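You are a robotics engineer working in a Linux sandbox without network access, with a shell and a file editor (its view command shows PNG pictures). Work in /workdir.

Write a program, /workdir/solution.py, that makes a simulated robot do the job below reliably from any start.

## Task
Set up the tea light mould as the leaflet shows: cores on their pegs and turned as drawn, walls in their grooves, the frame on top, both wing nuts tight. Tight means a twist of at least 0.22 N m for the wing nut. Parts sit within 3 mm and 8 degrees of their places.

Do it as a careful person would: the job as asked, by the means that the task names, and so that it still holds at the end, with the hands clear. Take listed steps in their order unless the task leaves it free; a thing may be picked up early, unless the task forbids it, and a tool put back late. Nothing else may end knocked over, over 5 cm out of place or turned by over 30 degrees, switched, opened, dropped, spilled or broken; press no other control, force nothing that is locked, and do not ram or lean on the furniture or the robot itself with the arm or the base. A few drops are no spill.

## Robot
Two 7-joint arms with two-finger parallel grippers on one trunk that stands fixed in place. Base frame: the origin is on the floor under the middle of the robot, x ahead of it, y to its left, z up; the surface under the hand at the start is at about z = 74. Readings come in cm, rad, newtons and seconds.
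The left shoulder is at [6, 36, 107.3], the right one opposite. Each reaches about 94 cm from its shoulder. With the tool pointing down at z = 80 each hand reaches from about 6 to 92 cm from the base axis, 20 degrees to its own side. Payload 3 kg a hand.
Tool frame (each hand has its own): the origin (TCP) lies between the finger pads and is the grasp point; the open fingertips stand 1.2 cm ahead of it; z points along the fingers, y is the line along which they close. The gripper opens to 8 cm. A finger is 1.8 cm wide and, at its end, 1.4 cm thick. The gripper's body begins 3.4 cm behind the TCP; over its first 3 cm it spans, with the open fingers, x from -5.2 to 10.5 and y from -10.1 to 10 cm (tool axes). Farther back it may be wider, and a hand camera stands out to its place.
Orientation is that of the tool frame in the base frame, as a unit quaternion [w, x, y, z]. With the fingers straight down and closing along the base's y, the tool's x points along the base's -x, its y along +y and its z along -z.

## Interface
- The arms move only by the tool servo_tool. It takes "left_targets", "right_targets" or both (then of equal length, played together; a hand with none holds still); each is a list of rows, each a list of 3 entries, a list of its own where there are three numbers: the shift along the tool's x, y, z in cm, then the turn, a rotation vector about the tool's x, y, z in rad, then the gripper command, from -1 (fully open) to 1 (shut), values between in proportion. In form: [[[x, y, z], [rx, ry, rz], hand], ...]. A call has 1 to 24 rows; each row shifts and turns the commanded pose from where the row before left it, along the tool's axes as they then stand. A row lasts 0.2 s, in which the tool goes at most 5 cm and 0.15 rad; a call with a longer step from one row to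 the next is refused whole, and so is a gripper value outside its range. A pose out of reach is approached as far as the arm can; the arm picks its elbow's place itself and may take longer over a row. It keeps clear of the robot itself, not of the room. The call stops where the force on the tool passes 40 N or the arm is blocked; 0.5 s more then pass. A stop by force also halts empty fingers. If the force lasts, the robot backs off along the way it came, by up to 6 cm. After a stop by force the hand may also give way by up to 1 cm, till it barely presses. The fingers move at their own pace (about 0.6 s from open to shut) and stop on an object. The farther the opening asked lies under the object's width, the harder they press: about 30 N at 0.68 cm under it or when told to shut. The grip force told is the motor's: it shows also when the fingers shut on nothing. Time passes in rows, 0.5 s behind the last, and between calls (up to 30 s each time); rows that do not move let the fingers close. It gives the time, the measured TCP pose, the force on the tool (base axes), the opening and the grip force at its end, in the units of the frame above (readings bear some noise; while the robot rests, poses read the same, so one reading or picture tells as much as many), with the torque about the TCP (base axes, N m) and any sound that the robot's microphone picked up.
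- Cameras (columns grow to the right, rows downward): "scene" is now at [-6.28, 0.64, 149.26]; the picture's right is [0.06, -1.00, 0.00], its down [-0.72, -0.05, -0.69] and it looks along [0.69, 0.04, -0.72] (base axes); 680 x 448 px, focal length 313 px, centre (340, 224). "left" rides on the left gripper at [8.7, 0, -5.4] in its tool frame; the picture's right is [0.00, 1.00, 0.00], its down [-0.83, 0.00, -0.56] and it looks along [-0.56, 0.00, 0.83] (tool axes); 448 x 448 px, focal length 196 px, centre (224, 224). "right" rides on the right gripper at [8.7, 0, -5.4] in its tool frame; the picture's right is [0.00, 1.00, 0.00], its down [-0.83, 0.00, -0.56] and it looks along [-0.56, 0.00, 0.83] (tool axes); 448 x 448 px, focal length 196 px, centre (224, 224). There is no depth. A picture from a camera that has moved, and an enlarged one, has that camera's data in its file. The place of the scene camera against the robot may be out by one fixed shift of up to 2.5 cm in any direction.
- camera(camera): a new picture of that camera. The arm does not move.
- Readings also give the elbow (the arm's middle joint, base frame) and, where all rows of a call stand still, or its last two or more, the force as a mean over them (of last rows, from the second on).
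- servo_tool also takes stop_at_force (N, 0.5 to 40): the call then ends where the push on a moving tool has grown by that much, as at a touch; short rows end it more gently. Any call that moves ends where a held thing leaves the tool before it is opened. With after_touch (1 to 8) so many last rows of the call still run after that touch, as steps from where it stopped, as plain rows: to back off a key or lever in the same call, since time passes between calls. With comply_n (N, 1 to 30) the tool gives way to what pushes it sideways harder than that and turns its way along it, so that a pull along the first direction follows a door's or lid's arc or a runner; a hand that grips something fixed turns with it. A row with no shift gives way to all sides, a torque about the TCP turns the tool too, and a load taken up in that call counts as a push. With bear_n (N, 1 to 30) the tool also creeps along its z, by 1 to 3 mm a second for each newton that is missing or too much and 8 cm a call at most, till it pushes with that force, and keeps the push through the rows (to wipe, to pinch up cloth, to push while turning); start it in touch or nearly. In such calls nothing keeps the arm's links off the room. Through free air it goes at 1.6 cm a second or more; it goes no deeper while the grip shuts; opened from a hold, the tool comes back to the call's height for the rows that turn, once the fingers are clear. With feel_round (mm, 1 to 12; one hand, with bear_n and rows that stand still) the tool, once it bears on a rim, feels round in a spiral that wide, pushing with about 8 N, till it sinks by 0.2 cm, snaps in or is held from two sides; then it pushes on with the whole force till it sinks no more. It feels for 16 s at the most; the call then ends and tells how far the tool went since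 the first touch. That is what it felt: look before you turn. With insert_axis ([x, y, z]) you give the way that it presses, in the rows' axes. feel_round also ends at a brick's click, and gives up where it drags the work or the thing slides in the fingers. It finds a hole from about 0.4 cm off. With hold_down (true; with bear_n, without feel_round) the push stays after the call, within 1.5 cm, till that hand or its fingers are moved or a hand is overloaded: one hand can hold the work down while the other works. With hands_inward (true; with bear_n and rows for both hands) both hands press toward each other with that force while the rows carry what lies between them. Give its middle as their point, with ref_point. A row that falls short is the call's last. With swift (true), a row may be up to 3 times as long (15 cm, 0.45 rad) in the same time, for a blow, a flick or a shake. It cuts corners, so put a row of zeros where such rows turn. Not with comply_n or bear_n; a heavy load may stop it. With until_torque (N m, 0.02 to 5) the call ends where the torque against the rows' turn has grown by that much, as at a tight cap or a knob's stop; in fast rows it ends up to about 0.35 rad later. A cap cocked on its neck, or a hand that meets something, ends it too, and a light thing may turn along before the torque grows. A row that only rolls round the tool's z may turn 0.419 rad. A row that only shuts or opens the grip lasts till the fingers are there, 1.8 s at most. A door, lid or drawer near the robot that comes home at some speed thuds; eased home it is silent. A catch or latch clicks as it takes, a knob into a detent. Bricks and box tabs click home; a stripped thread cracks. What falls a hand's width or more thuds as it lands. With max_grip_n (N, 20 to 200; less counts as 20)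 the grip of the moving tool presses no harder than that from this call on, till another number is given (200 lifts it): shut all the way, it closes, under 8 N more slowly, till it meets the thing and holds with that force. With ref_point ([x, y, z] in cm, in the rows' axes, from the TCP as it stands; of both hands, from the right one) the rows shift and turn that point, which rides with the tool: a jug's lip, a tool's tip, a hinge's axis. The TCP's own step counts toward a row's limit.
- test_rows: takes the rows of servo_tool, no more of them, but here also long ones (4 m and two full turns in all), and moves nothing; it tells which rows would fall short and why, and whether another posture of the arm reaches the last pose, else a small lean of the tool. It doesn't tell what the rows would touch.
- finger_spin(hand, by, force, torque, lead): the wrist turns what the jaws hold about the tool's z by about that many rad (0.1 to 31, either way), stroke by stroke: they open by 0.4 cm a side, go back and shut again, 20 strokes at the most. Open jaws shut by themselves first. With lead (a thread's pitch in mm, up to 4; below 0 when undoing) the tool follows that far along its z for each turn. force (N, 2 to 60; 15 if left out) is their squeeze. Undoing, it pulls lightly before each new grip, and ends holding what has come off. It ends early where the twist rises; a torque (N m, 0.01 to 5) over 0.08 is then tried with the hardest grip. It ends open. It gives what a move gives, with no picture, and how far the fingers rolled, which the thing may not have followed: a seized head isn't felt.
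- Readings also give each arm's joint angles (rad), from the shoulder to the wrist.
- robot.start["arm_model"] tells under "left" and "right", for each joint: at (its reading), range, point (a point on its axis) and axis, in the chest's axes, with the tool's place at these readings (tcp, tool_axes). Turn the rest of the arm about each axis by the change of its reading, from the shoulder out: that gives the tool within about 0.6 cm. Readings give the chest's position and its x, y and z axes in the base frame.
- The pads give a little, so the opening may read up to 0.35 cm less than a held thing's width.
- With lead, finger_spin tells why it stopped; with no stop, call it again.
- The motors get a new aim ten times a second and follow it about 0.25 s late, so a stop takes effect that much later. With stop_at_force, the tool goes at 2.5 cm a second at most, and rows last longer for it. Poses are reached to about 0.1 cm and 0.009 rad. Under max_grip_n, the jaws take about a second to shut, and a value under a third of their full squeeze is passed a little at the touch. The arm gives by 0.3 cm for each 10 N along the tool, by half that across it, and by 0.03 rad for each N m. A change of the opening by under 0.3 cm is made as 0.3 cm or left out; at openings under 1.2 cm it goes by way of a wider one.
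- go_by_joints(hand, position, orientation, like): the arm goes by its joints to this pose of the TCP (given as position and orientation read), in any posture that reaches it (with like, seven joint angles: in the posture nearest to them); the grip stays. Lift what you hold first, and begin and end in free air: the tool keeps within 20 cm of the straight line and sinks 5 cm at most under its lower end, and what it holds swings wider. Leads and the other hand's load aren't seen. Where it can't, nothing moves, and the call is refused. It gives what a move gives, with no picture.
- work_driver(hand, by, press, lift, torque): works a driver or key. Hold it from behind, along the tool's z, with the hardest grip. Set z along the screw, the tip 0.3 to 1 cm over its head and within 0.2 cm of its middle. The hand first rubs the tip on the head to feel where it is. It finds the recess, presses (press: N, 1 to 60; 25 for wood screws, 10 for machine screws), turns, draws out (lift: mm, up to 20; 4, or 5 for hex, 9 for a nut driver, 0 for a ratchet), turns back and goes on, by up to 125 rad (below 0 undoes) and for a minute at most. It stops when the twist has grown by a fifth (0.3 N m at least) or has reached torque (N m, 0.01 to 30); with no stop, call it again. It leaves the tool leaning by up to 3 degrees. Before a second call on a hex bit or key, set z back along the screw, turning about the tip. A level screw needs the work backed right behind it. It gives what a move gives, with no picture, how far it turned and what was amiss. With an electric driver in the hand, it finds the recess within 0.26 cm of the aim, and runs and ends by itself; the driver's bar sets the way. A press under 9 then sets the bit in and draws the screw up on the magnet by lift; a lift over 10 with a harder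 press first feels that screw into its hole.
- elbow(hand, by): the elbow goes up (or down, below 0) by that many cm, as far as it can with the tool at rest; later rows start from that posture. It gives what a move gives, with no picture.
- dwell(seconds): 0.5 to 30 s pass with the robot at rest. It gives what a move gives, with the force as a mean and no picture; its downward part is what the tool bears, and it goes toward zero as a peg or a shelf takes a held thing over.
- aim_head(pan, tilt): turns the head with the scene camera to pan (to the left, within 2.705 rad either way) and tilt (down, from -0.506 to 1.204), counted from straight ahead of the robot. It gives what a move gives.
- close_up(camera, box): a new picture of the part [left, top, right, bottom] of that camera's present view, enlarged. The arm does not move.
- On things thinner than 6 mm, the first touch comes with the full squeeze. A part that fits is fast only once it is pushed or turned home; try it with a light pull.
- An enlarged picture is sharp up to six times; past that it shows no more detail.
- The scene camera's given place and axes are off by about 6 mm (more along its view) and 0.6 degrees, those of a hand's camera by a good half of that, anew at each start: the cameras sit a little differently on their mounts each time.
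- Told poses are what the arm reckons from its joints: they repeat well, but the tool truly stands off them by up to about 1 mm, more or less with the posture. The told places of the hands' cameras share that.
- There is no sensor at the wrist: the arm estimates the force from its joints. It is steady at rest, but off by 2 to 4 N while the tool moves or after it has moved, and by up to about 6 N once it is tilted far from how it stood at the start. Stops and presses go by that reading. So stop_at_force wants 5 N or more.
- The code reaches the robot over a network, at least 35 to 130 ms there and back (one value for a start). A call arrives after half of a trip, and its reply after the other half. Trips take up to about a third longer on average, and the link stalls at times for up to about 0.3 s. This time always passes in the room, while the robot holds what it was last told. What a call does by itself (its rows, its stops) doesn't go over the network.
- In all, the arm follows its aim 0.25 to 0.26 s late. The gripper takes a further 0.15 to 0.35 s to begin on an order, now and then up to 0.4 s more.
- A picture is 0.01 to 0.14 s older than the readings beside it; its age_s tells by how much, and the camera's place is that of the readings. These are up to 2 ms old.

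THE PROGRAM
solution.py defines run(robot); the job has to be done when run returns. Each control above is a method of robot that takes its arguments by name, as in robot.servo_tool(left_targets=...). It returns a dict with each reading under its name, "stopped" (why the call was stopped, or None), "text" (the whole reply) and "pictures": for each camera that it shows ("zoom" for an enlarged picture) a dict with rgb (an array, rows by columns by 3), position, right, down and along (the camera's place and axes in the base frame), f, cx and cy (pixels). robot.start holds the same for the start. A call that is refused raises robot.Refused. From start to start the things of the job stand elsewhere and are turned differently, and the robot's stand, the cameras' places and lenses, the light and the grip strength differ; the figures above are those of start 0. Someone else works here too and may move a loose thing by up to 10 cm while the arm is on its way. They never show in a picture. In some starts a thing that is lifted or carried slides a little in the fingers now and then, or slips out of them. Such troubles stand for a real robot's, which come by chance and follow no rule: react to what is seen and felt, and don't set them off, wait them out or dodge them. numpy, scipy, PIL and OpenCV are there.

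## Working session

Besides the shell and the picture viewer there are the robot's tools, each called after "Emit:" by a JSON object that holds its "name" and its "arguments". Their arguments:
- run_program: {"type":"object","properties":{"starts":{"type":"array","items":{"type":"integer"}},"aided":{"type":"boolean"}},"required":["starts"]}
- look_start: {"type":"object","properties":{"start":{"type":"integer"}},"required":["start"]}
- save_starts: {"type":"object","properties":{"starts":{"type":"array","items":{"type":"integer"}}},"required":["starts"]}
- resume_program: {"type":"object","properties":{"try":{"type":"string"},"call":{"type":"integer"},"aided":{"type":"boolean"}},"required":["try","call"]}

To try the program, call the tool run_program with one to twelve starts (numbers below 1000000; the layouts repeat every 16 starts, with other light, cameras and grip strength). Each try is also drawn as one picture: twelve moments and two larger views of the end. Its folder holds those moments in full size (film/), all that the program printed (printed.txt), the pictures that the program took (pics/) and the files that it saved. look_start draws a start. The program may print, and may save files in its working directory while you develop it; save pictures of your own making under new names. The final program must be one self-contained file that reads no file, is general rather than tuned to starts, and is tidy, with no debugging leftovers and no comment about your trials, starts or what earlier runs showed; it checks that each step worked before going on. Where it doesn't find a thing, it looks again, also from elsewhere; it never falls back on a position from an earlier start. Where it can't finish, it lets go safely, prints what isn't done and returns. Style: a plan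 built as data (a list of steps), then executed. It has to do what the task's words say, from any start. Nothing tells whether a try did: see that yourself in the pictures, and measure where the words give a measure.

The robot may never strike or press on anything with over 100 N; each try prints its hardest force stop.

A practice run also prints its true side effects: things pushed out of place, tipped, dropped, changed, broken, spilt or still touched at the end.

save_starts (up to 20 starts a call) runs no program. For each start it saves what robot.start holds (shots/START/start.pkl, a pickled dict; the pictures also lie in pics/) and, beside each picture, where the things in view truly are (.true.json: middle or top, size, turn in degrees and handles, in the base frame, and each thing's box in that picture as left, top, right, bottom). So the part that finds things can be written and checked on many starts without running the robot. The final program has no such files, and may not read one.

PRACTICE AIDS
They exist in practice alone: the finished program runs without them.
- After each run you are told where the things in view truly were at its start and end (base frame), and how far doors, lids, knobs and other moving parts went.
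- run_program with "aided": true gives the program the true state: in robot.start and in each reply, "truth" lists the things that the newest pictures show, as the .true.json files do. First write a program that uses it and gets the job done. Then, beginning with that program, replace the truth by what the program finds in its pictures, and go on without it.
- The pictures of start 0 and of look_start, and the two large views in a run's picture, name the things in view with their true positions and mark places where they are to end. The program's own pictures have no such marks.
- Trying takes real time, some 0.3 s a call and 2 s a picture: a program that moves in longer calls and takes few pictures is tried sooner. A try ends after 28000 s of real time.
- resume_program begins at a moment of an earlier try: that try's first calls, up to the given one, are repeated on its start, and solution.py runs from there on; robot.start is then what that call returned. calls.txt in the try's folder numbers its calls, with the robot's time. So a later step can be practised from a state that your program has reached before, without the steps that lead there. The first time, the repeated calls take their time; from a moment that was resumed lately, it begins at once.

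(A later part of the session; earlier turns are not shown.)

```bash
cd /workdir; cat src/g_job.py
```

```text
# ---------------------------------------------------------------- the work

STOCK = [(STAR, 1), (HEART, 1), (HEXAGON, 1), (CROSS, 4), (FRAME, 1), (WALL, 2), (NUT, 2)]
SEEN = 0.45
WING_GAP = 5.2


class Job:
    """The robot's skills for this job, and what it knows of the room."""

    def __init__(self, robot):
        readings = dict(robot.start)
        self.robot, self.world = robot, World()
        self.arms = [Arm(robot, side, readings) for side in ("left", "right")]
        self.planner = Planner(self.world, self.arms)
        self.fitted, self.scene, self.surveys, self.doubt = {}, None, 0, 0.0
        self.stock_taken = self.tight = self.base_lost = self.stale = self.unchecked = False

    # ------------------------------------------------------------ going about

    def park(self, arm):
        rest = self.planner.parking(arm)
        if apart(arm.aim, rest)[0] > 2:
            self.cross(arm, rest)

    def cross(self, arm, goal):
        """Goes to the goal, or above it; where no way leads straight there, by way of easier poses."""
        planner = self.planner
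        self.lift(arm)
        for attempt in range(5):
            arm.straighten()
            way = planner.route(arm, goal)
            if way is not None and arm.arrives(way):
                return arm.straighten()
            arm.arrives(planner.detour(arm, attempt))
        raise Trouble(f"no clear way for the {arm.side} arm")

    def lift(self, arm):
        above = self.planner.raised(arm, arm.aim)
        if apart(above, arm.aim)[0] > 0.1:
            arm.go(above, step=2.0 if arm.load else 4.5)

    def travel(self, arm, goal):
        self.park(self.planner.other(arm))
        self.cross(arm, goal)

    def let_go(self, arm):
        """Opens the fingers a little and draws them up and away."""
        width, arm.load = max(arm.gap, arm.load.width if arm.load else 0), None
        arm.set_gap(width + RELEASE_SLACK)
        arm.go(shifted(arm.aim, 2.5 * way_out(arm.aim)), step=1.0)
        self.lift(arm)

    # ------------------------------------------------------------ finding things

    def find_board(self):
        for arm in self.arms:
            arm.go(pose((44, 36 * arm.sign, 110), DOWN))
        pan, down = self.robot.start["head pan, tilt"]
        for more_pan, more_down in ((0, 0), (0.4, 0), (-0.4, 0), (0, 0.3), (0, -0.3)):
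            if more_pan or more_down:
                self.robot.aim_head(pan=pan + more_pan, tilt=down + more_down)
            picture = self.robot.camera(camera="scene")["pictures"]["scene"]
            scene = View(picture, colour_cast(picture))
            if self.world.find_board([scene]):
                return scene
        raise Trouble("the work board is not in sight")

    def overview(self):
        """Wide views of the whole board by each arm, from other places each time."""
        ahead, aside, heading = [(-2, 0, 0), (5, 5, 0.5), (-9, -5, -0.5)][self.surveys % 3]
        self.surveys += 1
        views = {}
        for arm in self.arms:
            R, views[arm] = headed(heading * arm.sign, 0.35), []
            arm.opening = FULL_GAP
            for y in (10 + aside, 32 + aside):
                eye = self.world.board.middle * (1, 1, 0) + (ahead, arm.sign * y, 112)
                eye[1] = max(eye[1], self.world.wall_y + 22)
                tools = pose(eye - R @ CAMERA[:3, 3] - np.outer(np.arange(0, 21, 2), X), R)
                q, reached = arm.solve(tools)
                self.travel(arm, tools[np.argmax(reached & (q[:, 3] > 1.1))])
                views[arm].append(arm.view())
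        return views

    def find_base(self, views):
        world = self.world
        known = world.base, world.placed, world.loose
        world.base, world.placed, world.loose = None, [], []
        found = world.scan(BASE, 1, views, margin=0)
        world.base, world.placed, world.loose = known
        if not found:
            raise Trouble("the mould's base is not in sight")
        world.base = world.base or found[0]
        world.move_base(min(found[0].pose @ BASE.alike, key=lambda at: apart(at, world.base.pose)[1]))
        self.base_lost = False

    def find_parts(self, views):
        """Lists the loose parts anew; one that is missing or on the mould stays till a closer look."""
        world = self.world
        before, world.loose = world.loose, [t for t in world.loose if world.on_mould(t) < 0]
        for kind, count in STOCK:
            count -= sum(t.kind is kind for t in world.things())
            old = [t for t in before if t.kind is kind and t not in world.loose]
            found = world.scan(kind, count, views, 12 if self.surveys < 4 else 25, old) if count else []
            world.loose += (found + [t for t in old if t not in found and world.vacant(kind, t.pose, found)])[:count]

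    def calibrate(self, arm, wide):
        """Finds how the hand's camera sits on its mount, from the base seen from afar and from all sides."""
        base, views = self.world.base, []
        for tool in self.planner.viewpoints(arm, base, 5)[1]:
            self.travel(arm, tool)
            views += [arm.view(apply(base.pose, x * X), 10) for x in (-6.5, 6.5)]
        _calviews(arm, views)
        others = self.world.bodies([base])
        at = fit(BASE.plain, base.pose, views, ON_BOARD, (1.2, 0.8, 0.5), others)
        at = max(at @ BASE.alike, key=lambda way_round: stripe_shown(way_round, views))
        prior, mount = self.world.laid(BASE, at), arm.mount
        at, mount = fit(BASE.plain, at, views + wide, ON_BOARD, (1.2, 0.9, 0.7, 0.5, 0.35), others, prior, mount)
        for _ in range(3):
            at, mount = fit(BASE.solid, at, views + wide, ON_BOARD, REACHES[1:], others, prior, mount)
        if Match(BASE, at, views, others).edges < 0.65 or stripe_shown(at, views) < 0.05:
            raise Lost(base)
        base.pose, arm.mount = at, mount

    def take_stock(self):
        """Finds the room's things, and again once the cameras are known better."""
        world = self.world
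        self.scene = self.scene or self.find_board()
        views = self.overview()
        wide = sum(views.values(), [])
        world.find_board(wide)
        world.find_side_wall(views[self.arms[1]])
        self.find_base(wide)
        world.find_leaflet(wide + [self.scene])
        self.find_parts(wide)
        for arm in sorted(self.arms, key=lambda a: -self.planner.viewpoints(a, world.base, 5)[0]):
            self.calibrate(arm, views[arm])
        world.find_board(wide)
        world.find_leaflet(wide + [self.scene])
        world.loose = []
        self.find_parts(wide)
        self.stock_taken, self.stale = True, False

    def survey(self):
        views = sum(self.overview().values(), [])
        if self.base_lost:
            self.find_base(views)
            self.unchecked = True
        self.find_parts(views)
        self.stale = False

    def views_of(self, thing, count, radius, arms=None):
        choices = [(arm, *self.planner.viewpoints(arm, thing, count)) for arm in arms or self.arms]
        arm, _, tools = min(choices, key=lambda c: c[1] + 1.5 * (c[0].aim[2, 3] > 105))
        if not tools:
            raise Trouble(f"no camera gets near the {thing.kind.name}")
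        arm.opening, views = FULL_GAP, []
        for tool in tools:
            self.travel(arm, tool)
            views.append(arm.view(thing.middle, radius))
        return views

    def close_views(self, thing):
        return self.views_of(thing, 2, thing.kind.solid.radius + 2.5)

    def proves(self, match, share):
        """Whether the views bear out this share of a thing's edges; after troubles less will do."""
        return match.edges > max(SEEN, share - 0.015 * self.doubt)

    def examine(self, thing):
        """Finds a loose thing's exact pose from two sides."""
        world, kind = self.world, thing.kind
        proof = Stand.proof if kind is WALL else SEEN
        for hint, share in ((0.7 * SEEN, proof), (SEEN, proof), (SEEN, SEEN)):
            match = world.locate(thing, self.close_views(thing))
            if match.score < hint:
                break
            moved = np.linalg.norm(apply(match.pose, kind.pivot) - thing.middle)
            if mismatch(kind, match.pose, thing.pose, kind.fits) > 0.8:
                thing.forget_socket()
            thing.pose = match.pose
            if match.score > SEEN and self.proves(match, share) and moved < 2:
                thing.examined = True
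                return
        world.loose.remove(thing)
        world.not_found.append(thing)
        raise Lost(thing)

    def track_base(self, views):
        """Finds the mould roughly by all that is on it, then finely by the base's own edges."""
        world, base = self.world, self.world.base
        whole = [base] + world.placed
        steps = [x * np.eye(6)[0] for x in (0.35, -0.35, 0.7, -0.7, 1.05, -1.05, 1.4, -1.4)]
        steps += itertools.product((0, 0.6, -0.6), (0.7, -0.7), [0], [0], [0], [0])
        match = tracked(Assembly(whole), base.pose, views, world.bodies(whole), ON_BOARD,
                        strays(base.pose, steps), enough=0.78 if world.placed else 0.84)
        if match.edges < SEEN:
            raise Lost(base)
        world.move_base(match.pose)
        match = refined(BASE, base.pose, views, world.bodies([base]), spread(0.1, 0.01, 0.002, 0.01), 0.17)
        world.move_base(match.pose)

    def inspect(self):
        """Looks over the parts that were fitted last; one that is out of place counts as loose again.

        A loose part that lies on the mould hides what is under it, so the look waits till it is gone.
        """
        world = self.world
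        for thing in [t for t in world.loose if world.on_mould(t) < 0]:
            self.examine(thing)
        views = self.views_of(world.base, 2, 15)
        self.track_base(views)
        if any(world.on_mould(t) < 0 for t in world.loose):
            return
        kinds = max(self.fitted, key=PLAN.index).touches if self.fitted else ()
        for step, thing in list(self.fitted.items()):
            if step.kind in kinds and not (self.confirm(step, views) or self.confirm(step, self.close_views(thing))):
                self.unfit(step)
                raise Lost(thing, "is not in its place")
        self.unchecked = False
        if self.tight and not all(self.down(step) or self.down(step, again=True) for step in NUTS):
            self.tight = False
            raise Trouble("a wing nut is not down on the frame")

    def down(self, step, again=False):
        """Whether a nut lies on the frame, as last seen or at a closer look."""
        nut = self.fitted[step]
        if again:
            self.confirm(step, self.close_views(nut))
        return nut.pose[2, 3] < BOARD_TOP + FRAME_TOP + 0.25

    def confirm(self, step, views):
        """Whether the views show a fitted part in its place."""
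        thing = self.fitted[step]
        match = self.world.locate_fitted(step, thing, views)
        if not self.proves(match, step.proof):
            return False
        thing.pose = match.pose
        return step.accepts(self.world, match.pose)

    def fit(self, step, thing):
        self.world.loose.remove(thing)
        self.world.placed.append(thing)
        self.fitted[step], self.unchecked = thing, True

    def unfit(self, step):
        thing = self.fitted.pop(step)
        self.world.placed.remove(thing)
        self.world.loose.append(thing)
        self.tight = False
        return thing

    # ------------------------------------------------------------ handling

    def pick(self, thing, move):
        arm, kind = move.arm, thing.kind
        arm.opening = min(move.width + PICK_SLACK, FULL_GAP)
        tool = thing.pose @ move.grasp
        self.travel(arm, shifted(tool, 4 * way_out(tool)))
        views, others = [arm.view(thing.middle, kind.solid.radius + 1.5)], self.world.bodies([thing])
        match = tracked(kind, thing.pose, views, others, spread(0.1, 0.01, 0.003, 0.03))
        if match.score > 0.7 * SEEN and mismatch(kind, match.pose, thing.pose) < 0.5:
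            thing.pose = match.pose
        elif self.doubt < 4:
            raise Lost(thing)
        tool = thing.pose @ move.grasp
        low = min(self.world.headroom(apply(T, FINGER.corners)).min() for T in finger_poses(tool, arm.opening))
        tool = shifted(tool, -low * Z * (low < 0.15))
        arm.go(shifted(tool, 3.5 * way_out(tool)), stop_at_force=12)
        if arm.follow([tool], step=0.5, stop_at_force=7) and apart(arm.tool, tool)[0] > 0.3:
            raise Trouble(f"the fingers met something above the {kind.name}")
        arm.shut()
        if not -0.45 < arm.gap - move.width < 0.3:
            self.let_go(arm)
            raise Lost(thing, "was not between the fingers as meant")
        arm.load = Load(thing, move.grasp, arm.gap)
        arm.go(shifted(arm.aim, 1.5 * way_out(arm.aim)), step=0.75)
        self.lift(arm)

    def gauge(self, arm, views):
        """Measures how the held thing sits in the fingers, between which it may slide and swing."""
        thing, R = arm.load.thing, np.kron(np.eye(2), arm.tool[:3, :3])
        weights = R @ np.diag(1 / np.array([0.2, 0.04, 0.2, 0.01, 0.08, 0.015]) ** 2) @ R.T
        tip = 0.6 / thing.kind.solid.radius
        steps = itertools.product((0, 0.35, -0.35), [0], (0, 0.35, 0.7), [0], (0, tip, -tip), [0])
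        match = tracked(thing.kind, thing.pose, views, (), weights, strays(arm.tool, steps))
        if match.edges < SEEN:
            raise Trouble(f"the {thing.kind.name} sits askew in the fingers")
        thing.pose, arm.load.grasp = match.pose, inverse(match.pose) @ arm.tool

    def load_view(self, arm):
        thing = arm.load.thing
        return arm.view(thing.middle, min(thing.kind.solid.radius + 1, 11))

    def read_socket(self, arm):
        """Shows a core's underside to the other hand's camera, to see how its square socket is turned."""
        planner, viewer, load = self.planner, self.planner.other(arm), arm.load
        for show, look in planner.showings(arm):
            self.travel(arm, show)
            viewer.opening = FULL_GAP
            self.cross(viewer, look)
            views, core = [viewer.view(load.thing.middle, 3.2)], load.thing
            moves = pose(CHANCE.normal(size=(12, 3)) * 0.3)
            at = tracked(core.kind, core.pose, views, arm.bodies, spread(0.3, 0.3, 0.05, 0.05), moves).pose
            match = best_variant(core.kind, at, views, arm.bodies, at)
            self.park(viewer)
            if match.marks > 0.5:
                load.grasp, core.socket_seen = inverse(match.pose) @ at @ load.grasp, True
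                core.pose = arm.tool @ inverse(load.grasp)
                return
        raise Trouble(f"the socket of the {load.thing.kind.name} cannot be made out")

    def hand_over(self, arm):
        """Passes a wall that was lying flat to the other hand, which takes it by its faces."""
        thing = arm.load.thing
        move = self.planner.takeover(arm, thing, arm.load.grasp, arm.load.width)
< truncated lines 318-321 >
...ad_view(arm)])
        taker, gap = move.arm, move.width + 2 * PICK_SLACK
        taker.opening = gap
        self.cross(taker, backed(thing.pose @ move.grasp, 5))
        views = [taker.view(thing.middle, 11)]
        match = tracked(thing.kind, thing.pose, views, arm.bodies, spread(0.2, 0.2, 0.02, 0.02))
        if match.edges < SEEN:
            raise Lost(thing)
        tool = match.pose @ move.grasp
        if not taker.follow([backed(tool, 4), tool], step=0.5, stop_at_force=8):
            taker.shut()
        if abs(taker.gap - move.width) > 0.45:
            taker.set_gap(gap)
            taker.go(backed(tool, 5))
            raise Trouble(f"the {taker.side} hand did not get hold of the {thing.kind.name}")
        arm.load, taker.load = None, Load(thing, move.grasp, taker.gap)
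        arm.set_gap(arm.gap + 2 * PICK_SLACK)
        arm.go(backed(arm.aim, 5), step=1.0)
        self.gauge(taker, [self.load_view(taker)])
        return taker

    def set_down(self, arm, move):
        """Lowers the held thing till it stands as the move wants, or touches before."""
        thing = arm.load.thing
        self.doubt += not move
        move = move or self.planner.put_away(thing, arm.holding())
        if not move:
            raise Trouble(f"there is no place for the {thing.kind.name}")
        self.travel(arm, shifted(move.to @ arm.load.grasp, 1.5 * Z))
        with contextlib.suppress(Trouble):
            self.gauge(arm, [self.load_view(arm)])
        tool = move.to @ arm.load.grasp
        if not arm.follow([shifted(tool, 1.2 * Z)], step=1.5, stop_at_force=10):
            arm.follow([shifted(tool, -0.2 * Z)], step=0.15, stop_at_force=5)
        self.let_go(arm)
        thing.pose = self.world.laid(thing.kind, move.to)

    def nudge(self, thing):
        """Pushes a thing that cannot be taken as it lies a little way, with shut fingers."""
        move = self.planner.push(thing, self.doubt)
        if not move:
            raise Trouble(f"the {thing.kind.name} cannot be taken as it lies")
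        arm, way = move.arm, unit((move.to - thing.pose)[:3, 3])
        start = shifted(thing.pose @ move.grasp, -PUSH_LEAD * way)
        arm.opening = 0.0
        self.travel(arm, shifted(start, 3 * Z))
        if not arm.follow([shifted(start, 3 * Z), start], step=0.4, stop_at_force=7):
            arm.follow([shifted(start, (PUSH_LEAD + PUSH) * way)], step=0.5, stop_at_force=10)
        elif apart(arm.tool, start)[0] < 1.2:
            arm.press(7, rub=[PUSH * way / 18] * 18)
        else:
            raise Trouble(f"the fingers met something above the {thing.kind.name}")
        arm.go(shifted(arm.aim, 2 * Z - 0.5 * way), step=1.0)
        thing.pose, self.doubt = move.to, self.doubt + 1

    def sight(self, arm, step):
        """Measures the held part and its seat in the same pictures."""
        world, thing = self.world, arm.load.thing
        views = [self.load_view(arm), arm.view(world.seat(step)[:3, 3], 13)]
        self.gauge(arm, views[:1])
        self.track_base(views)
        weights = spread(0.05, 0.01, 0.01, 0.005)
        for wall in [t for t in world.placed if t.kind is WALL and thing.kind is CROSS]:
            wall.pose = refined(WALL, wall.pose, views, world.bodies([wall]), weights, 0.17).pose

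    def insert(self, arm, step, at):
        """Lowers the held part into its seat; where it catches, it feels or tries for the way in."""
        world, kind, mouth = self.world, step.kind, step.entry
        short = (at - world.seat(step))[2] @ np.r_[kind.pivot, 1]
        turned = inverse(world.seat(step)) @ shifted(at, -short * Z)
        bottom = short if short > 0.1 else -0.3

        def tool(x, y, height, lean=0.0, pitch=0.0):
            return world.seat(step) @ pose((x, y, height), turn((lean, pitch, 0))) @ turned @ arm.load.grasp

        def left():
            return (arm.tool - tool(0, 0, 0))[2, 3]

        self.travel(arm, tool(0, 0, mouth + 1.6))
        self.sight(arm, step)
        arm.go(tool(0, 0, mouth + 1.6), step=1.5, stop_at_force=12)
        for count, (x, y) in enumerate(step.trials):
            arm.go(tool(0, 0, mouth + 0.8), step=0.5, stop_at_force=8)
            self.sight(arm, step)
            way, enough = [tool(*row) for row in np.add(step.way_in, (x, y, mouth, 0, 0))], step.slides + 0.02 * count
            arm.go(way[0], step=0.5)
            if not arm.follow(way[1:], step=0.1, stop_at_force=step.touch):
                arm.follow([tool(x, y, bottom)], step=0.25, stop_at_force=8)
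            note("insert", x, y, "left %.2f" % left(), arm.readings[arm.side + "_force"])
            for rub, options in step.presses:
                if left() > enough:
                    arm.press(10, np.outer(rub, world.seat(step)[:3, 0]), **options)
                    note("feel", options, (inverse(world.seat(step)) @ arm.tool - inverse(world.seat(step)) @ tool(0, 0, 0))[:3, 3], arm.readings[arm.side + "_force"], arm.readings["time"])
            if -0.5 < left() < enough:
                return
            arm.go(shifted(arm.aim, max(0.2, mouth + 0.8 - left()) * Z), step=0.5)
        raise Trouble(f"the {kind.name} does not go into its place")

    def shift(self, thing, step, aside=False):
        """Takes a loose part and puts it into its seat or, failing that, down at a better place."""
        planner = self.planner
        offers = planner.offers(thing, self.doubt)
        move = (planner.next_move(thing, step, offers, aside) or planner.for_takeover(thing, offers)
                or planner.put_away(thing, offers))
        if not move:
            return self.nudge(thing)
        arm = move.arm
        self.pick(thing, move)
        self.gauge(arm, [self.load_view(arm)])
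        move = planner.next_move(thing, step, arm.holding(), aside)
        if move.home and not thing.socket_seen:
            self.read_socket(arm)
            move = planner.next_move(thing, step, arm.holding())
        if not move and planner.for_takeover(thing, arm.holding()):
            arm = self.hand_over(arm)
            move = planner.next_move(thing, step, arm.holding(), aside)
        if move.home:
            self.insert(arm, step, move.to)
            self.fit(step, thing)
            self.let_go(arm)
            thing.pose = shifted(move.to, (self.world.seat(step) - move.to)[:3] @ np.r_[thing.kind.pivot, 1])
        else:
            self.set_down(arm, move)

    # ------------------------------------------------------------ the nuts

    def straddle(self, arm, step):
        """Lowers open jaws round a nut on its stud, so that its wings point out between them."""
        world, nut = self.world, self.fitted[step]

        def tools(headings):
            return pose(apply(world.base.pose, np.r_[step.place[:2, 3], FRAME_TOP + 1.5]), headed(headings))

        headings = np.arange(24) * np.pi / 12
        q, reached = arm.solve(tools(headings))
        heading = headings[np.argmax(arm.slack(q)[:, 6] * reached)]
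        arm.opening = WING_GAP
        self.cross(arm, shifted(tools(heading), 3.5 * Z))
        views = [arm.view(nut.middle, radius) for radius in (4, 13)]
        self.track_base(views)
        match = world.locate_fitted(step, nut, views[:1])
        if not self.proves(match, 0.55):
            raise Lost(nut)
        nut.pose = match.pose
        arm.go(shifted(tools(heading), 3 * Z), tools(heading), step=0.5, stop_at_force=8)
        wings = (inverse(arm.aim) @ nut.pose)[:3, 0]
        arm.roll((np.arctan2(wings[1], wings[0]) + np.pi / 2) % np.pi - np.pi / 2)

    def regrip(self, arm, nut):
        """Takes a nut by its hub, half a turn farther back if the wrist allows."""
        if arm.opening < WING_GAP:
            arm.set_gap(WING_GAP)
        if arm.roll_room()[0] > np.pi and arm.roll(-np.pi)[0] > 0.3 - np.pi:
            raise Trouble(f"the {arm.side} hand cannot turn back")
        arm.shut()
        if not 1.15 < arm.gap < 1.75:
            raise Lost(nut, "is not between the fingers by its hub")

    def tighten(self, step):
        """With a hand on each nut, one turns while the other keeps the mould from turning along.

        The higher nut is turned first, so that the frame comes down level. The torque's reading is
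        rough, so a nut counts as tight only once it has stopped the hand twice running.
        """
        seats = sorted(step.seats, key=lambda s: -self.world.seat(s)[1, 3])
        nuts = {arm: self.fitted[seat] for arm, seat in zip(self.arms, seats)}
        self.park(self.arms[1])
        for arm, seat in zip(self.arms, seats):
            self.straddle(arm, seat)
            self.regrip(arm, nuts[arm])
        heights = np.array([nut.pose[2, 3] - BOARD_TOP - FRAME_TOP for nut in nuts.values()])
        heights = dict(zip(nuts, heights if np.ptp(heights) > 0.2 else [heights.mean()] * 2))
        stops = dict.fromkeys(self.arms, 0)
        for _ in range(80):
            arm = min(self.arms, key=lambda a: (stops[a], -heights[a]))
            came, stopped = arm.roll(min(np.pi, arm.roll_room()[1]), 0.4 if heights[arm] > 0.2 else 0.14,
                                     until_torque=step.torque)
            note("stroke", arm.side, "h%.2f came %.2f" % (heights[arm], came), stopped, arm.readings[arm.side + "_ft_torque"], [a.readings[a.side + "_force"] for a in self.arms])
            heights[arm] -= PITCH * came / (2 * np.pi)
            nuts[arm].pose = pose(nuts[arm].pose[:3, 3], arm.tool[:3, :3] @ DOWN)
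            if came > 0.9:
                stops = {a: 0 if a is arm else min(count, 1) for a, count in stops.items()}
            if stopped and "torque" not in stopped:
                raise Trouble(f"the {arm.side} hand was stopped at its nut: {stopped}")
            if stopped:
                stops[arm], heights[arm] = stops[arm] + 1, 0.0
            if min(stops.values()) >= 2:
                self.tight = self.unchecked = True
                return
            self.regrip(arm, nuts[arm])
        raise Trouble("the wing nuts do not get tight")

    # ------------------------------------------------------------ keeping order

    def step_for(self, thing):
        return next(s for s in PLAN if s.kind is thing.kind and s not in self.fitted)

    def hemmed_in(self, thing):
        """Whether the parts that go in before it would leave the hand no room at a loose part."""
        world, planner = self.world, self.planner
        earlier = PLAN[:PLAN.index(self.step_for(thing))]
        come = [Thing(s.kind, world.seat(s)) for s in earlier if s not in self.fitted]
        if not come or world.on_mould(thing) > 9:
            return False
        later = least_cost(planner.offers(thing, gone=world.loose, come=come))
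        return world.on_mould(thing) < 0.2 or later > np.clip(least_cost(planner.offers(thing)) + 5, 10, 40)

    def in_the_way(self, thing):
        """The loose neighbour that keeps the hand from a part, if there is one."""
        planner = self.planner
        near = sorted(self.world.loose, key=lambda t: np.linalg.norm(t.skin - thing.middle, axis=1).min())
        near = [t for t in near if t is not thing]
        if least_cost(planner.offers(thing)) == np.inf:
            for count in range(1, min(4, len(near) + 1)):
                if least_cost(planner.offers(thing, gone=near[:count])) < np.inf:
                    return near[count - 1]
        return None

    def effort(self, thing):
        """A cost for choosing this one among like parts; one that lies on the mould comes first."""
        cost = min(least_cost(self.planner.offers(thing)), 30) + 8 * thing.kind.upset(thing.pose[:3, :3])
        off = self.world.on_mould(thing)
        return cost + 0.05 * off - 50 * (off < 0.2) + self.doubt * CHANCE.random()

    def clear_away(self, thing):
        self.examine(thing)
        thing = self.in_the_way(thing) or thing
        self.shift(thing, self.step_for(thing), aside=True)

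    def bring(self, step):
        """Makes the next move towards having a step's part in its place."""
        world = self.world
        things = [t for t in world.loose if t.kind is step.kind]
        wanted = sum(s.kind is step.kind and s not in self.fitted for s in PLAN)
        if len(things) < (wanted if self.doubt < 8 else 1):
            raise Trouble(f"a {step.kind.name} is not in sight")
        for thing in things:
            if len(things) > 1 and not thing.examined:
                self.examine(thing)
        thing = min(things, key=self.effort)
        if world.on_mould(thing) < 0:
            self.examine(thing)
            if step.accepts(world, thing.pose):
                return self.fit(step, thing)
        later = [s for s in PLAN[PLAN.index(step):] if s in self.fitted and s.kind is not step.kind]
        if later:
            return self.clear_away(self.unfit(later[-1]))
        blocker = next((t for t in world.loose if t is not thing and self.hemmed_in(t)), None)
        if blocker is None:
            self.examine(thing)
            blocker = self.in_the_way(thing)
        return self.shift(thing, step, aside=self.unchecked) if blocker is None else self.clear_away(blocker)

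    def free_hands(self):
        """Puts down what a hand holds, and lifts both hands clear."""
        for arm in self.arms:
            if arm.load:
                thing = arm.load.thing
                self.set_down(arm, self.planner.next_move(thing, self.step_for(thing), arm.holding(), aside=True))
            elif arm.opening < arm.gap - 0.3:
                self.let_go(arm)
            elif self.scene:
                self.lift(arm)

    def catch_up(self):
        """Brings the hands and the knowledge of the room into order before the next move."""
        self.free_hands()
        if not self.stock_taken:
            self.take_stock()
        if self.stale:
            self.survey()
        if self.unchecked:
            self.inspect()

    def suspect(self, trouble):
        """After a trouble everything is looked at anew, and later choices vary more."""
        self.doubt += 2
        self.stale, self.unchecked = True, bool(self.fitted)
        thing = getattr(trouble, "thing", None)
        if thing in self.world.loose:
            thing.forget_socket()
            if thing.middle[2] > BOARD_TOP + 3 and self.world.on_mould(thing) > 0:
                thing.pose = self.world.laid(thing.kind, thing.pose)
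        self.base_lost |= thing is not None and thing is self.world.base

    def withdraw(self):
        """Ends with empty hands clear of the work; what has no place is lowered where it is."""
        for arm in self.arms:
            with contextlib.suppress(Trouble, self.robot.Refused):
                self.free_hands()
            with contextlib.suppress(Trouble, self.robot.Refused):
                if arm.load:
                    arm.follow([shifted(arm.aim, -40 * Z)], step=1.0, stop_at_force=6)
                    self.let_go(arm)
                if self.scene:
                    self.park(arm)
```

```bash
cd /workdir; cat src/f_planner.py
```

```text
# ---------------------------------------------------------------- planning

SAFE_HEIGHT = BOARD_TOP + 5.4
PICK_SLACK, RELEASE_SLACK = 1.0, 0.6
REGRASP_COST = 5.0
LEANS = (0, 0.25, -0.25, 0.5, -0.5)
PUSH, PUSH_LEAD = 3.5, 0.8


def tilt(tools):
    return np.arccos(np.clip(-tools[..., 2, 2], -1, 1))


def way_out(tool):
    """The direction nearest to up in which open jaws slide off what lies between them."""
    return unit(Z - tool[:3, 1] * tool[2, 1])


def headed(heading, pitch=0.0):
    """The tool pointing down, turned about the vertical, and pitched so that its camera rises."""
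    return turn(np.multiply.outer(heading, Z)) @ turn(np.multiply.outer(pitch, Y)) @ DOWN


def crossing(arm, A, B, back):
    """Poses from A to B that bow back towards the robot, turning as an even move of the joints would."""
    a, b = arm.track(between(arm.aim, A, 6, 1))[-1], arm.solve(B[None], margin=0)[0][0]

    def turns(count):
        return arm.forward(np.linspace(a, b, count))[0][:, :3, :3]

    angle = np.linalg.norm(turn_vector(turns(9)[1:] @ np.swapaxes(turns(9)[:-1], 1, 2)), axis=1).sum()
    count = int(2 + max((np.linalg.norm((B - A)[:3, 3]) + 2 * abs(back)) / 4.2, angle / 0.09))
    s = np.linspace(0, 1, count)[:, None]
    way = pose(A[:3, 3] + s * (B - A)[:3, 3] - back * np.sin(np.pi * s) ** 0.5 * X, turns(count))
    return [*way[1:-1], B]


def least_cost(offers):
    return min(costs.min() for _, _, costs in offers.values())


class Move:
    """An arm takes a thing by a grasp and puts it at a pose, which may be its seat."""

    def __init__(self, cost=np.inf, arm=None, grasp=None, width=None, to=None, home=False):
        self.cost, self.arm, self.grasp, self.width, self.to, self.home = cost, arm, grasp, width, to, home

    def __lt__(self, other):
        return self.cost < other.cost

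    def __bool__(self):
        return self.arm is not None


class Planner:
    """Chooses grasps, places, viewpoints and ways that keep the arms clear of what is known."""

    def __init__(self, world, arms):
        self.world, self.arms = world, arms

    def other(self, arm):
        return self.arms[arm is self.arms[0]]

    def parking(self, arm):
        return pose((46, max(40 * arm.sign, self.world.wall_y + 17), 112), DOWN)

    def obstacles(self, arm, but=(), parked=True):
        """Points on the known things and on the other arm, parked or as it stands."""
        other = self.other(arm)
        rest = self.parking(other)
        skin = other.skin(rest, other.solve(rest[None])[0][0]) if parked else other.skin()
        held = [arm.load.thing] if arm.load else []
        return np.vstack([self.world.points(held + list(but)), skin])

    def room(self, solid, poses, points, most):
        hull = solid.skin if solid is FINGER else solid.corners
        room = np.minimum(self.world.headroom(apply(poses, hull)).min(-1), most)
        room[room > 0] = np.minimum(room[room > 0], solid.room(poses[room > 0], points, most))
        return room

    def link_room(self, arm, q, points):
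        balls = arm.links(q)
        gaps = np.minimum(cKDTree(points).query(balls, distance_upper_bound=15)[0], self.world.headroom(balls))
        return (gaps - LINKS[:, 2]).min(-1)

    def ease(self, arm, tools, gaps, points, most_tilt=1.0):
        """A cost for the hand at each pose, infinite where it cannot stand."""
        cost = 2.5 * tilt(tools) + 4 * np.abs(tools[:, 2, 1])
        cost += 0.08 * np.maximum(0, -arm.sign * tools[:, 1, 3])
        gaps = np.minimum(np.broadcast_to(gaps, len(tools)), FULL_GAP)
        k = np.flatnonzero((tilt(tools) < most_tilt) & (np.abs(tools[:, 2, 1]) < 0.72))
        for solid, poses, least, ample in [(FINGER, T, 0.08, 0.5) for T in finger_poses(tools, gaps)] + [
                (PALM, tools, 0.25, 1.5)]:
            room = self.room(solid, poses[k], points, ample)
            cost[k] += 2.5 * ((ample - room) / (ample - least)) ** 2
            k = k[room > least]
        result = np.full(len(tools), np.inf)
        if len(k):
            q, reached = arm.solve(tools[k])
            room = self.link_room(arm, q, points)
            reached &= arm.solve(shifted(tools[k], 5 * Z))[1]
            cost[k] += arm.strain(q) + 0.5 * np.maximum(0, 4 - room)
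            result[k] = np.where(reached & (room > 0.5), cost[k], np.inf)
        return result

    # ------------------------------------------------------------ ways

    def clearance(self, arm, tools, points):
        """How far the hand and its load stay from the points, and how low they reach."""
        gaps = [arm.gap] if arm.load else [arm.gap, arm.opening]
        bodies = [(PALM, tools)] + [(FINGER, T) for gap in gaps for T in finger_poses(tools, gap)]
        if arm.load:
            bodies.append((arm.load.thing.kind.solid, tools @ inverse(arm.load.grasp)))
        room = np.min([self.room(solid, poses, points, 2.0) for solid, poses in bodies], axis=0)
        return room, np.min([apply(poses, solid.corners)[..., 2].min(-1) for solid, poses in bodies], axis=0)

    def raised(self, arm, tool):
        """The pose straight above at which the hand and its load may travel."""
        tools = shifted(tool, np.outer(np.arange(0, 18, 0.5), Z))
        room, lowest = self.clearance(arm, tools, self.obstacles(arm, parked=False))
        return tools[np.argmax(np.minimum(room, 1.2) - 10 * (lowest < SAFE_HEIGHT))]

    def route(self, arm, goal):
        """Poses that lead clear of everything to the goal or, if that is too low, to above it; or None."""
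        points = self.obstacles(arm, parked=False)
        ends = np.array([arm.aim, self.raised(arm, goal)])
        need = min(1.0, self.clearance(arm, ends, points)[0].min() - 0.1)
        link_need = min(0.0, self.link_room(arm, arm.joints[None], points)[0] - 0.3)
        heights = ends[:, 2, 3]
        tops = [0] + [heights.max() + rise for rise in (0, 2, 4.5, 8, 14, 22)]
        for top, back in sorted(itertools.product(tops, (0, 7, -7, 15, -15)),
                                key=lambda c: max(c[0], tops[1]) + 0.5 * abs(c[1])):
            A, B = shifted(ends, np.outer(np.maximum(top - heights, 0), Z))
            path = [ends[0], *between(ends[0], A, 4, 1), *crossing(arm, A, B, back), *between(B, ends[1], 4, 1)]
            halves = [nudged(P, difference(Q, P) / 2) for P, Q in zip(path, path[1:])]
            room, lowest = self.clearance(arm, np.array(path + halves), points)
            if room.min() > need and lowest.min() > min(SAFE_HEIGHT, lowest[0]) - 0.5:
                q = arm.track(path)
                free = arm.slack(q).min() > min(0.03, arm.slack(q[0]).min() - 0.01)
                free &= np.abs(np.diff(q, axis=0)).max() < 0.6
                if free and self.link_room(arm, q, points).min() > link_need and arm.can_follow(path):
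                    return [T for T, before in zip(path[1:], path) if not np.allclose(T, before)]
        return None

    def detour(self, arm, attempt):
        """A way to a pose from which the arm moves more freely: nearer its shoulder, higher, or parked."""
        if attempt % 2:
            return self.route(arm, shifted(arm.aim, 8 * Z) if attempt == 1 else self.parking(arm)) or []
        inward = unit((arm.points[0] - arm.aim[:3, 3]) * (1, 1, 0))
        reach = np.linalg.norm((arm.points[0] - arm.aim[:3, 3])[:2])
        tools = shifted(arm.aim, np.outer(np.linspace(0, np.clip(reach - 55, -8, 8), 6), inward))
        room = self.clearance(arm, tools, self.obstacles(arm, parked=False))[0]
        return [tools[-1]] if room.min() > min(1.0, room[0] - 0.1) else []

    def viewpoints(self, arm, thing, count, least=15.0):
        """The cost of, and the tool poses for, views of a thing from directions well apart."""
        near = max(least, 1.45 * thing.kind.solid.radius)
        heading, pitch, distance = np.array(list(itertools.product(
            np.arange(16) * np.pi / 8, (0.35, 0, -0.3), (near, 1.25 * near, 1.7 * near)))).T
        R = headed(heading, pitch)
        eyes = thing.middle - distance[:, None] * (R @ CAMERA[:3, 2])
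        tools = pose(eyes - R @ CAMERA[:3, 3], R)
        points = self.obstacles(arm)
        cost = self.ease(arm, tools, FULL_GAP, points) - 2 * tilt(tools) + 4 * (distance / near - 1)
        room, lowest = self.clearance(arm, tools, points)
        cost[(room < 1.5) | (lowest < SAFE_HEIGHT)] = np.inf
        skin = thing.skin[::9]
        for k in np.flatnonzero(np.isfinite(cost)):
            cost[k] += 10 * np.mean(~in_sight(eyes[k], skin, self.world.bodies([thing] + self.world.placed)))
        sights, roll = unit(eyes - thing.middle), arm.solve(tools)[0][:, 6]
        cost += CHANCE.uniform(0, 0.5, len(cost))
        total, chosen, last = 0, [], arm.joints[6]
        for _ in range(count):
            price = cost + 0.5 * np.abs(roll - last)
            k = price.argmin()
            if np.isfinite(price[k]):
                chosen.append(tools[k])
            total, last = total + price[k], roll[k]
            cost = cost + 25 * np.maximum(0, 0.8 - np.arccos(np.clip(sights @ sights[k], -1, 1))) ** 2 / 0.8
        return total, chosen

    def showings(self, arm):
        """Pairs of tool poses in which the other hand's camera sees the underside of the load, low over the board."""
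        viewer, pairs = self.other(arm), []
        lean = turn(-arm.sign * 1.0 * X) @ turn(np.outer(np.arange(12) * np.pi / 6, Z))
        R = turn(arm.sign * np.outer((0.6, 0.75, 0.9), X)) @ headed(arm.sign * np.pi / 2)
        for x, y, z in itertools.product((-10, -3, 4), (0, 10, 20), (87, 90, 94, 100)):
            spot = np.array([self.world.board.middle[0] + x, arm.sign * y, z])
            shows = pose(spot, lean) @ arm.load.grasp
            points = self.obstacles(arm)
            cost = self.ease(arm, shows, arm.gap, points, 1.6) - 3 * shows[:, 2, 0]
            room, lowest = self.clearance(arm, shows, points)
            cost[(room < 1.9) | (lowest < SAFE_HEIGHT)] = np.inf
            show = shows[cost.argmin()]
            looks = pose(spot - R @ (20 * CAMERA[:3, 2] + CAMERA[:3, 3]), R)
            points = np.vstack([self.world.points(), arm.skin(show, arm.solve(show[None])[0][0])])
            price = self.ease(viewer, looks, FULL_GAP, points, 1.6) - 4 * tilt(looks)
            room, lowest = self.clearance(viewer, looks, points)
            price[(room < 1.9) | (lowest < SAFE_HEIGHT)] = np.inf
            pairs.append((cost.min() + price.min() + 0.4 * (z - x), show, looks[price.argmin()]))
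        return [pair[1:] for pair in sorted(pairs, key=lambda p: p[0])[:3] if np.isfinite(pair[0])]

    # ------------------------------------------------------------ grasps and places

    def offers(self, thing, doubt=0.0, gone=(), come=()):
        """For each arm (grasps, widths, costs) to take the thing, with some others gone or come."""
        kind, offers = thing.kind, {}
        holds = list(zip(kind.grasps, kind.widths, kind.costs))
        if kind is NUT and thing.pose[2, 2] < 0.7:
            holds += tip_pinches(thing.pose)
        grasps, widths, costs = (np.array(v) for v in zip(*holds))
        for arm in self.arms:
            points = np.vstack([self.obstacles(arm, [thing, *gone])] + [t.skin for t in come])
            cost = costs + self.ease(arm, thing.pose @ grasps, widths + PICK_SLACK, points)
            offers[arm] = grasps, widths, cost + doubt * CHANCE.random(len(cost))
        return offers

    def releases(self, arm, thing, poses, grasps, gaps, most_tilt=1.0):
        """The ease of each grasp (columns) at each pose of the thing (rows)."""
        tools = (poses[:, None] @ grasps).reshape(-1, 4, 4)
        cost = self.ease(arm, tools, np.tile(gaps, len(poses)), self.obstacles(arm, [thing]), most_tilt)
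        return cost.reshape(len(poses), len(grasps))

    def seatings(self, arm, thing, step, grasps, widths):
        """For each grasp the least cost of letting the thing go in its seat, and its pose then."""
        seat = self.world.seat(step)
        poses = np.array([shifted(seat @ T, short * Z) for T in step.turns for short in step.shortfalls])
        cost = self.releases(arm, thing, poses, grasps, widths + RELEASE_SLACK, step.most_tilt)
        tools = poses[:, None] @ grasps
        cost += 3 * tilt(tools) + 3 * np.tile(step.shortfalls, len(step.turns))[:, None]
        cost += 12 * (widths > step.best_width)
        cost[np.linalg.norm((tools - seat)[..., :2, 3], axis=-1) > step.most_offset] = np.inf
        return cost.min(0), poses[cost.argmin(0)]

    def free_spots(self, thing, count):
        """Places on the board with room about them, not far out of the thing's way."""
        world, size = self.world, thing.kind.solid.radius
        spots = apply(world.board.pose, lattice(39, 15, 0, step=3))
        room = cKDTree(world.points([thing])[:, :2]).query(spots[:, :2])[0]
        detour = sum(np.linalg.norm(spots - t.middle, axis=1) for t in (thing, world.base))
        score = np.minimum(room, size + 9) + 3 * np.minimum(world.inset(spots), 6) - 0.08 * detour
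        chosen = []
        for _ in range(count):
            chosen.append(spots[score.argmax()])
            score[np.linalg.norm(spots - chosen[-1], axis=1) < 10] = -np.inf
        return chosen

    def above_floor(self, at, grasps, gaps):
        """How freely each grasp stays off the board with the thing at the pose: 0 to 1, or less."""
        tools = at @ grasps
        fingers = [apply(T, FINGER.corners)[..., 2].min(-1) for T in finger_poses(tools, gaps)]
        palm = apply(tools, PALM.corners)[..., 2].min(-1)
        room = np.minimum((np.min(fingers, axis=0) - BOARD_TOP - 0.08) / 0.4, (palm - BOARD_TOP - 0.25) / 1.2)
        return np.where(tilt(tools) < 1, np.minimum(room, 1), -1)

    def leans(self, kind, at, grasps, gaps, angles):
        """For each grasp the first lean about its jaws that keeps the hand off the board, and its cost.

        A lean is a pose in the axes of the thing at rest, from which it falls back when let go.
        """
        pivot, jaws = apply(at, kind.pivot), (at @ grasps)[:, :3, 1]
        leans, costs = np.tile(np.eye(4), (len(grasps), 1, 1)), np.full(len(grasps), np.inf)
        for angle in angles:
            near, far = (kind.lying(turn(a * jaws) @ at[:3, :3], *pivot[:2], BOARD_TOP) for a in (angle, 2 * angle))
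            rise = apply(near, kind.pivot)[:, 2]
            k = (rise < np.minimum(apply(far, kind.pivot)[:, 2] + 0.01, pivot[2] + 0.8)) & np.isinf(costs)
            k &= self.above_floor(near, grasps, gaps) > 0
            leans[k], costs[k] = inverse(at) @ near[k], 12 * abs(angle)
        return leans, costs

    def cheapest(self, thing, poses, offers, slack, angles=(0,)):
        """For each pose of the thing, all with the same side up, the cheapest offer that suits it."""
        moves = [Move() for _ in poses]
        for arm, (grasps, widths, costs) in offers.items():
            leans, price = self.leans(thing.kind, poses[0], grasps, widths + slack, angles)
            held, costs = leans @ grasps, costs + price
            tools, room = poses[0] @ held, self.above_floor(poses[0], held, widths + slack)
            order = np.argsort(costs + 2.5 * tilt(tools) + 2.5 * (1 - room) ** 2)
            order = order[np.isfinite(costs[order])]
            k = order[np.unique(tools[order, :3, 0].round(1), axis=0, return_index=True)[1]]
            k = order[np.isin(order, k)][:14]
            if len(k):
                cost = self.releases(arm, thing, poses, held[k], widths[k] + slack) + costs[k]
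                moves = [min(move, Move(least, arm, grasps[j], widths[j], at @ leans[j]))
                         for move, least, j, at in zip(moves, cost.min(1), k[cost.argmin(1)], poses)]
        return moves

    def rightings(self, thing, poses, offers):
        """Like cheapest, for a nut: let go near upright it drops onto its foot, else it comes nearer."""
        moves, slack = [Move() for _ in poses], RELEASE_SLACK
        pitches = headed(0.0, np.arange(-0.7, 1.12, 0.05))
        for arm, (grasps, widths, costs) in offers.items():
            ways = []
            for k in np.argsort(costs)[:min(80, np.isfinite(costs).sum())]:
                leaning = NUT.lying(pitches @ grasps[k, :3, :3].T, 0, 0, 0)
                tools = leaning @ grasps[k]
                fingers = apply(finger_poses(tools, widths[k] + slack)[0], FINGER.corners)[..., 2].min(-1)
                drop = np.maximum(0, 0.4 - np.minimum(apply(tools, PALM.corners)[..., 2].min(-1), fingers + 0.25))
                lean = np.arccos(np.clip(leaning[:, 2, 2], -1, 1))
                price = np.where((lean < 0.6) & (drop < 0.15), 10 * lean ** 2, 10 + 6 * lean) + 8 * drop
                for j in np.argsort(price + 2 * tilt(tools))[:3:2]:
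                    ways.append((price[j] + costs[k], k, shifted(leaning[j], drop[j] * Z)))
            for price, k, leaning in sorted(ways, key=lambda way: way[0])[:12]:
                cost = price + self.releases(arm, thing, poses @ leaning, grasps[[k]], widths[[k]] + slack, 1.15)
                moves = [min(move, Move(c, arm, grasps[k], widths[k], at @ leaning))
                         for move, c, at in zip(moves, cost[:, 0], poses)]
        return moves

    def stops(self, thing, spots, finishes):
        """For each side that may be up: poses on the spots, and what it costs to go on from there."""
        kind, world, stops = thing.kind, self.world, []
        for rest in kind.set_downs:
            turns = turn(np.outer(np.arange(12) * np.pi / 6, Z)) @ rest
            poses = np.vstack([kind.lying(turns, *spot[:2], BOARD_TOP) for spot in spots])
            inside = world.inset(apply(poses, kind.solid.corners)).min(-1) > 0.5
            poses = poses[inside & (kind.solid.room(poses, world.points([thing])) > 1.5)]
            if len(poses):
                cost = np.array([move.cost for move in self.cheapest(thing, poses, finishes, PICK_SLACK)])
                if np.isfinite(cost).any():
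                    k = np.isfinite(cost)
                    stops.append((poses[k], cost[k] + REGRASP_COST + 2 * kind.upset(rest)))
        return stops

    def leading_to(self, thing, stops):
        """For each arm and grasp, the cost of finishing by way of one of the stops."""
        kind, gaps = thing.kind, thing.kind.widths + RELEASE_SLACK
        totals = {arm: np.full(len(gaps), np.inf) for arm in self.arms}
        for poses, onward in stops:
            leans, price = self.leans(kind, poses[0], kind.grasps, gaps, LEANS)
            k = np.flatnonzero(np.isfinite(price))
            for arm, total in totals.items():
                some = CHANCE.permutation(len(poses))[:16]
                cost = self.releases(arm, thing, poses[some], leans[k] @ kind.grasps[k], gaps[k])
                total[k] = np.minimum(total[k], price[k] + (cost + onward[some, None]).min(0))
        return {arm: (kind.grasps, kind.widths, total + kind.costs) for arm, total in totals.items()}

    def put_away(self, thing, offers):
        """The cheapest move that lowers the thing on a free spot with the tool upright, however it then lies."""
        kind, best = thing.kind, Move()
        for arm, (grasps, widths, costs) in offers.items():
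            k = costs.argmin()
            turns = headed(np.arange(12) * np.pi / 6) @ grasps[k, :3, :3].T
            poses = np.vstack([kind.lying(turns, *spot[:2], BOARD_TOP) for spot in self.free_spots(thing, 8)])
            poses = shifted(poses, max(0, BOARD_TOP + 1.4 - (poses[0] @ grasps[k])[2, 3]) * Z)
            cost = costs[k] + self.releases(arm, thing, poses, grasps[[k]], widths[[k]] + RELEASE_SLACK)[:, 0]
            cost += 5 * (3 - kind.solid.room(poses, self.world.points([thing])))
            best = min(best, Move(cost.min(), arm, grasps[k], widths[k], poses[cost.argmin()]))
        return best

    def takeover(self, arm, thing, grasp, width):
        """The best grasp by which the other hand can take a wall from this one and stand it up.

        The move's pose is where the two hands meet, each leaning away from the other.
        """
        taker, kind, best = self.other(arm), thing.kind, Move()
        turns = np.vstack([turn(np.outer(np.arange(8) * np.pi / 4, Z)) @ turn(roll * X)
                           for roll in np.radians((45, 135, 225, 315))])
        poses = np.vstack([pose((x, 0, 93), turns) @ pose(-kind.pivot) for x in (46, 54)])
        cost = self.releases(arm, thing, poses, grasp[None], [width + PICK_SLACK])[:, 0]
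        upright = np.abs(kind.grasps[:, 2, 2]) > 0.99
        grasps, widths, costs = kind.grasps[upright], kind.widths[upright], kind.costs[upright]
        for k in np.argsort(cost)[:min(8, np.isfinite(cost).sum())]:
            tool = poses[k] @ grasp
            points = np.vstack([self.world.points([thing]), arm.skin(tool, arm.solve(tool[None])[0][0])])
            price = cost[k] + costs + self.ease(taker, poses[k] @ grasps, widths + 2 * PICK_SLACK, points)
            j = price.argmin()
            best = min(best, Move(price[j], taker, grasps[j], widths[j], poses[k]))
        return best

    def for_takeover(self, thing, offers):
        """The offer that suits best for passing a wall on to the other hand."""
        best = Move()
        for arm, (grasps, widths, costs) in offers.items() if thing.kind is WALL else ():
            for k in np.argsort(costs)[:min(16, np.isfinite(costs).sum())]:
                cost = costs[k] + self.takeover(arm, thing, grasps[k], widths[k]).cost
                best = min(best, Move(cost, arm, grasps[k], widths[k]))
        return best

    def push(self, thing, doubt):
        """The push with shut fingers, from behind or on its top, that best frees a thing no grasp can take.

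        The move's grasp is the tool's pose on the thing before, and its pose is the thing's after.
        """
        world, kind, best = self.world, thing.kind, Move()
        skin, middle = thing.skin, thing.middle
        tips = np.arange(skin[:, 2].min() + 0.15, skin[:, 2].max() - 0.25, 0.15)[:12]
        crown = skin[np.argmax(skin[:, 2] - 0.3 * np.linalg.norm((skin - middle)[:, :2], axis=1))]
        for heading in np.arange(12) * np.pi / 6:
            way = turn(heading * Z) @ X
            after = Thing(kind, shifted(thing.pose, PUSH * way))
            meets = [np.diff(kind.solid.room(np.array([thing.pose, after.pose]), world.points(but), 0.5))[0] < -0.1
                     for but in (world.loose, [thing])]
            if (meets[0] or world.sunk(thing, after.pose) > world.sunk(thing, thing.pose) + 0.1
                    or world.before_board(after.middle) > max(2, world.before_board(middle) + 0.1)):
                continue
            gain = min(least_cost(self.offers(after, gone=[thing])), 40) - min(world.on_mould(after), 9)
            gain += 15 * meets[1] + doubt * CHANCE.random() + np.r_[3 * (tips - skin[:, 2].min()), 10]
            rear = ((skin[np.abs((skin - middle) @ np.cross(Z, way)) < 1.6] - middle) @ way).min()
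            for arm, quarter, pitch in itertools.product(self.arms, range(4), (0, 0.45, -0.45)):
                R = headed(heading + quarter * np.pi / 2, pitch)
                behind = (middle + way * (rear - np.abs(FINGER.pieces[0] @ (way @ R)).max())) * (1, 1, 0)
                spots = np.vstack([behind + np.outer(tips, Z), crown + PUSH_LEAD * way - 0.4 * Z])
                tools = pose(spots - (FINGER.pieces[0] @ R[2]).min() * Z, R)
                cost = gain + np.max([self.ease(arm, shifted(tools, far * way), 0, self.obstacles(arm, [thing]))
                                      for far in (-PUSH_LEAD, PUSH / 2, PUSH)], axis=0)
                best = min(best, Move(cost.min(), arm, inverse(thing.pose) @ tools[cost.argmin()], 0, after.pose))
        return best

    def next_move(self, thing, step, offers, aside=False):
        """The move into the seat or else to a place from which the seat is best reached."""
        kind, best = thing.kind, Move()
        for arm, (grasps, widths, costs) in offers.items():
            k = np.flatnonzero(np.isfinite(costs))
            if len(k) and not aside:
                cost, poses = self.seatings(arm, thing, step, grasps[k], widths[k])
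                j = np.argmin(cost + costs[k])
                best = min(best, Move(cost[j] + costs[k[j]], arm, grasps[k[j]], widths[k[j]], poses[j], True))
        if best.cost < REGRASP_COST + 4 or least_cost(offers) == np.inf:
            return best
        finishes = {arm: (kind.grasps, kind.widths,
                          kind.costs + self.seatings(arm, thing, step, kind.grasps, kind.widths)[0])
                    for arm in self.arms}
        for spot_count in (5, 8, 8):
            stops = self.stops(thing, self.free_spots(thing, spot_count), finishes)
            for poses, onward in stops:
                moves = (self.rightings(thing, poses, offers) if kind is NUT
                         else self.cheapest(thing, poses, offers, RELEASE_SLACK, LEANS))
                for move, cost in zip(moves, onward):
                    move.cost += cost
                    best = min(best, move)
            if np.isfinite(best.cost):
                break
            finishes = self.leading_to(thing, stops)
        return best
```

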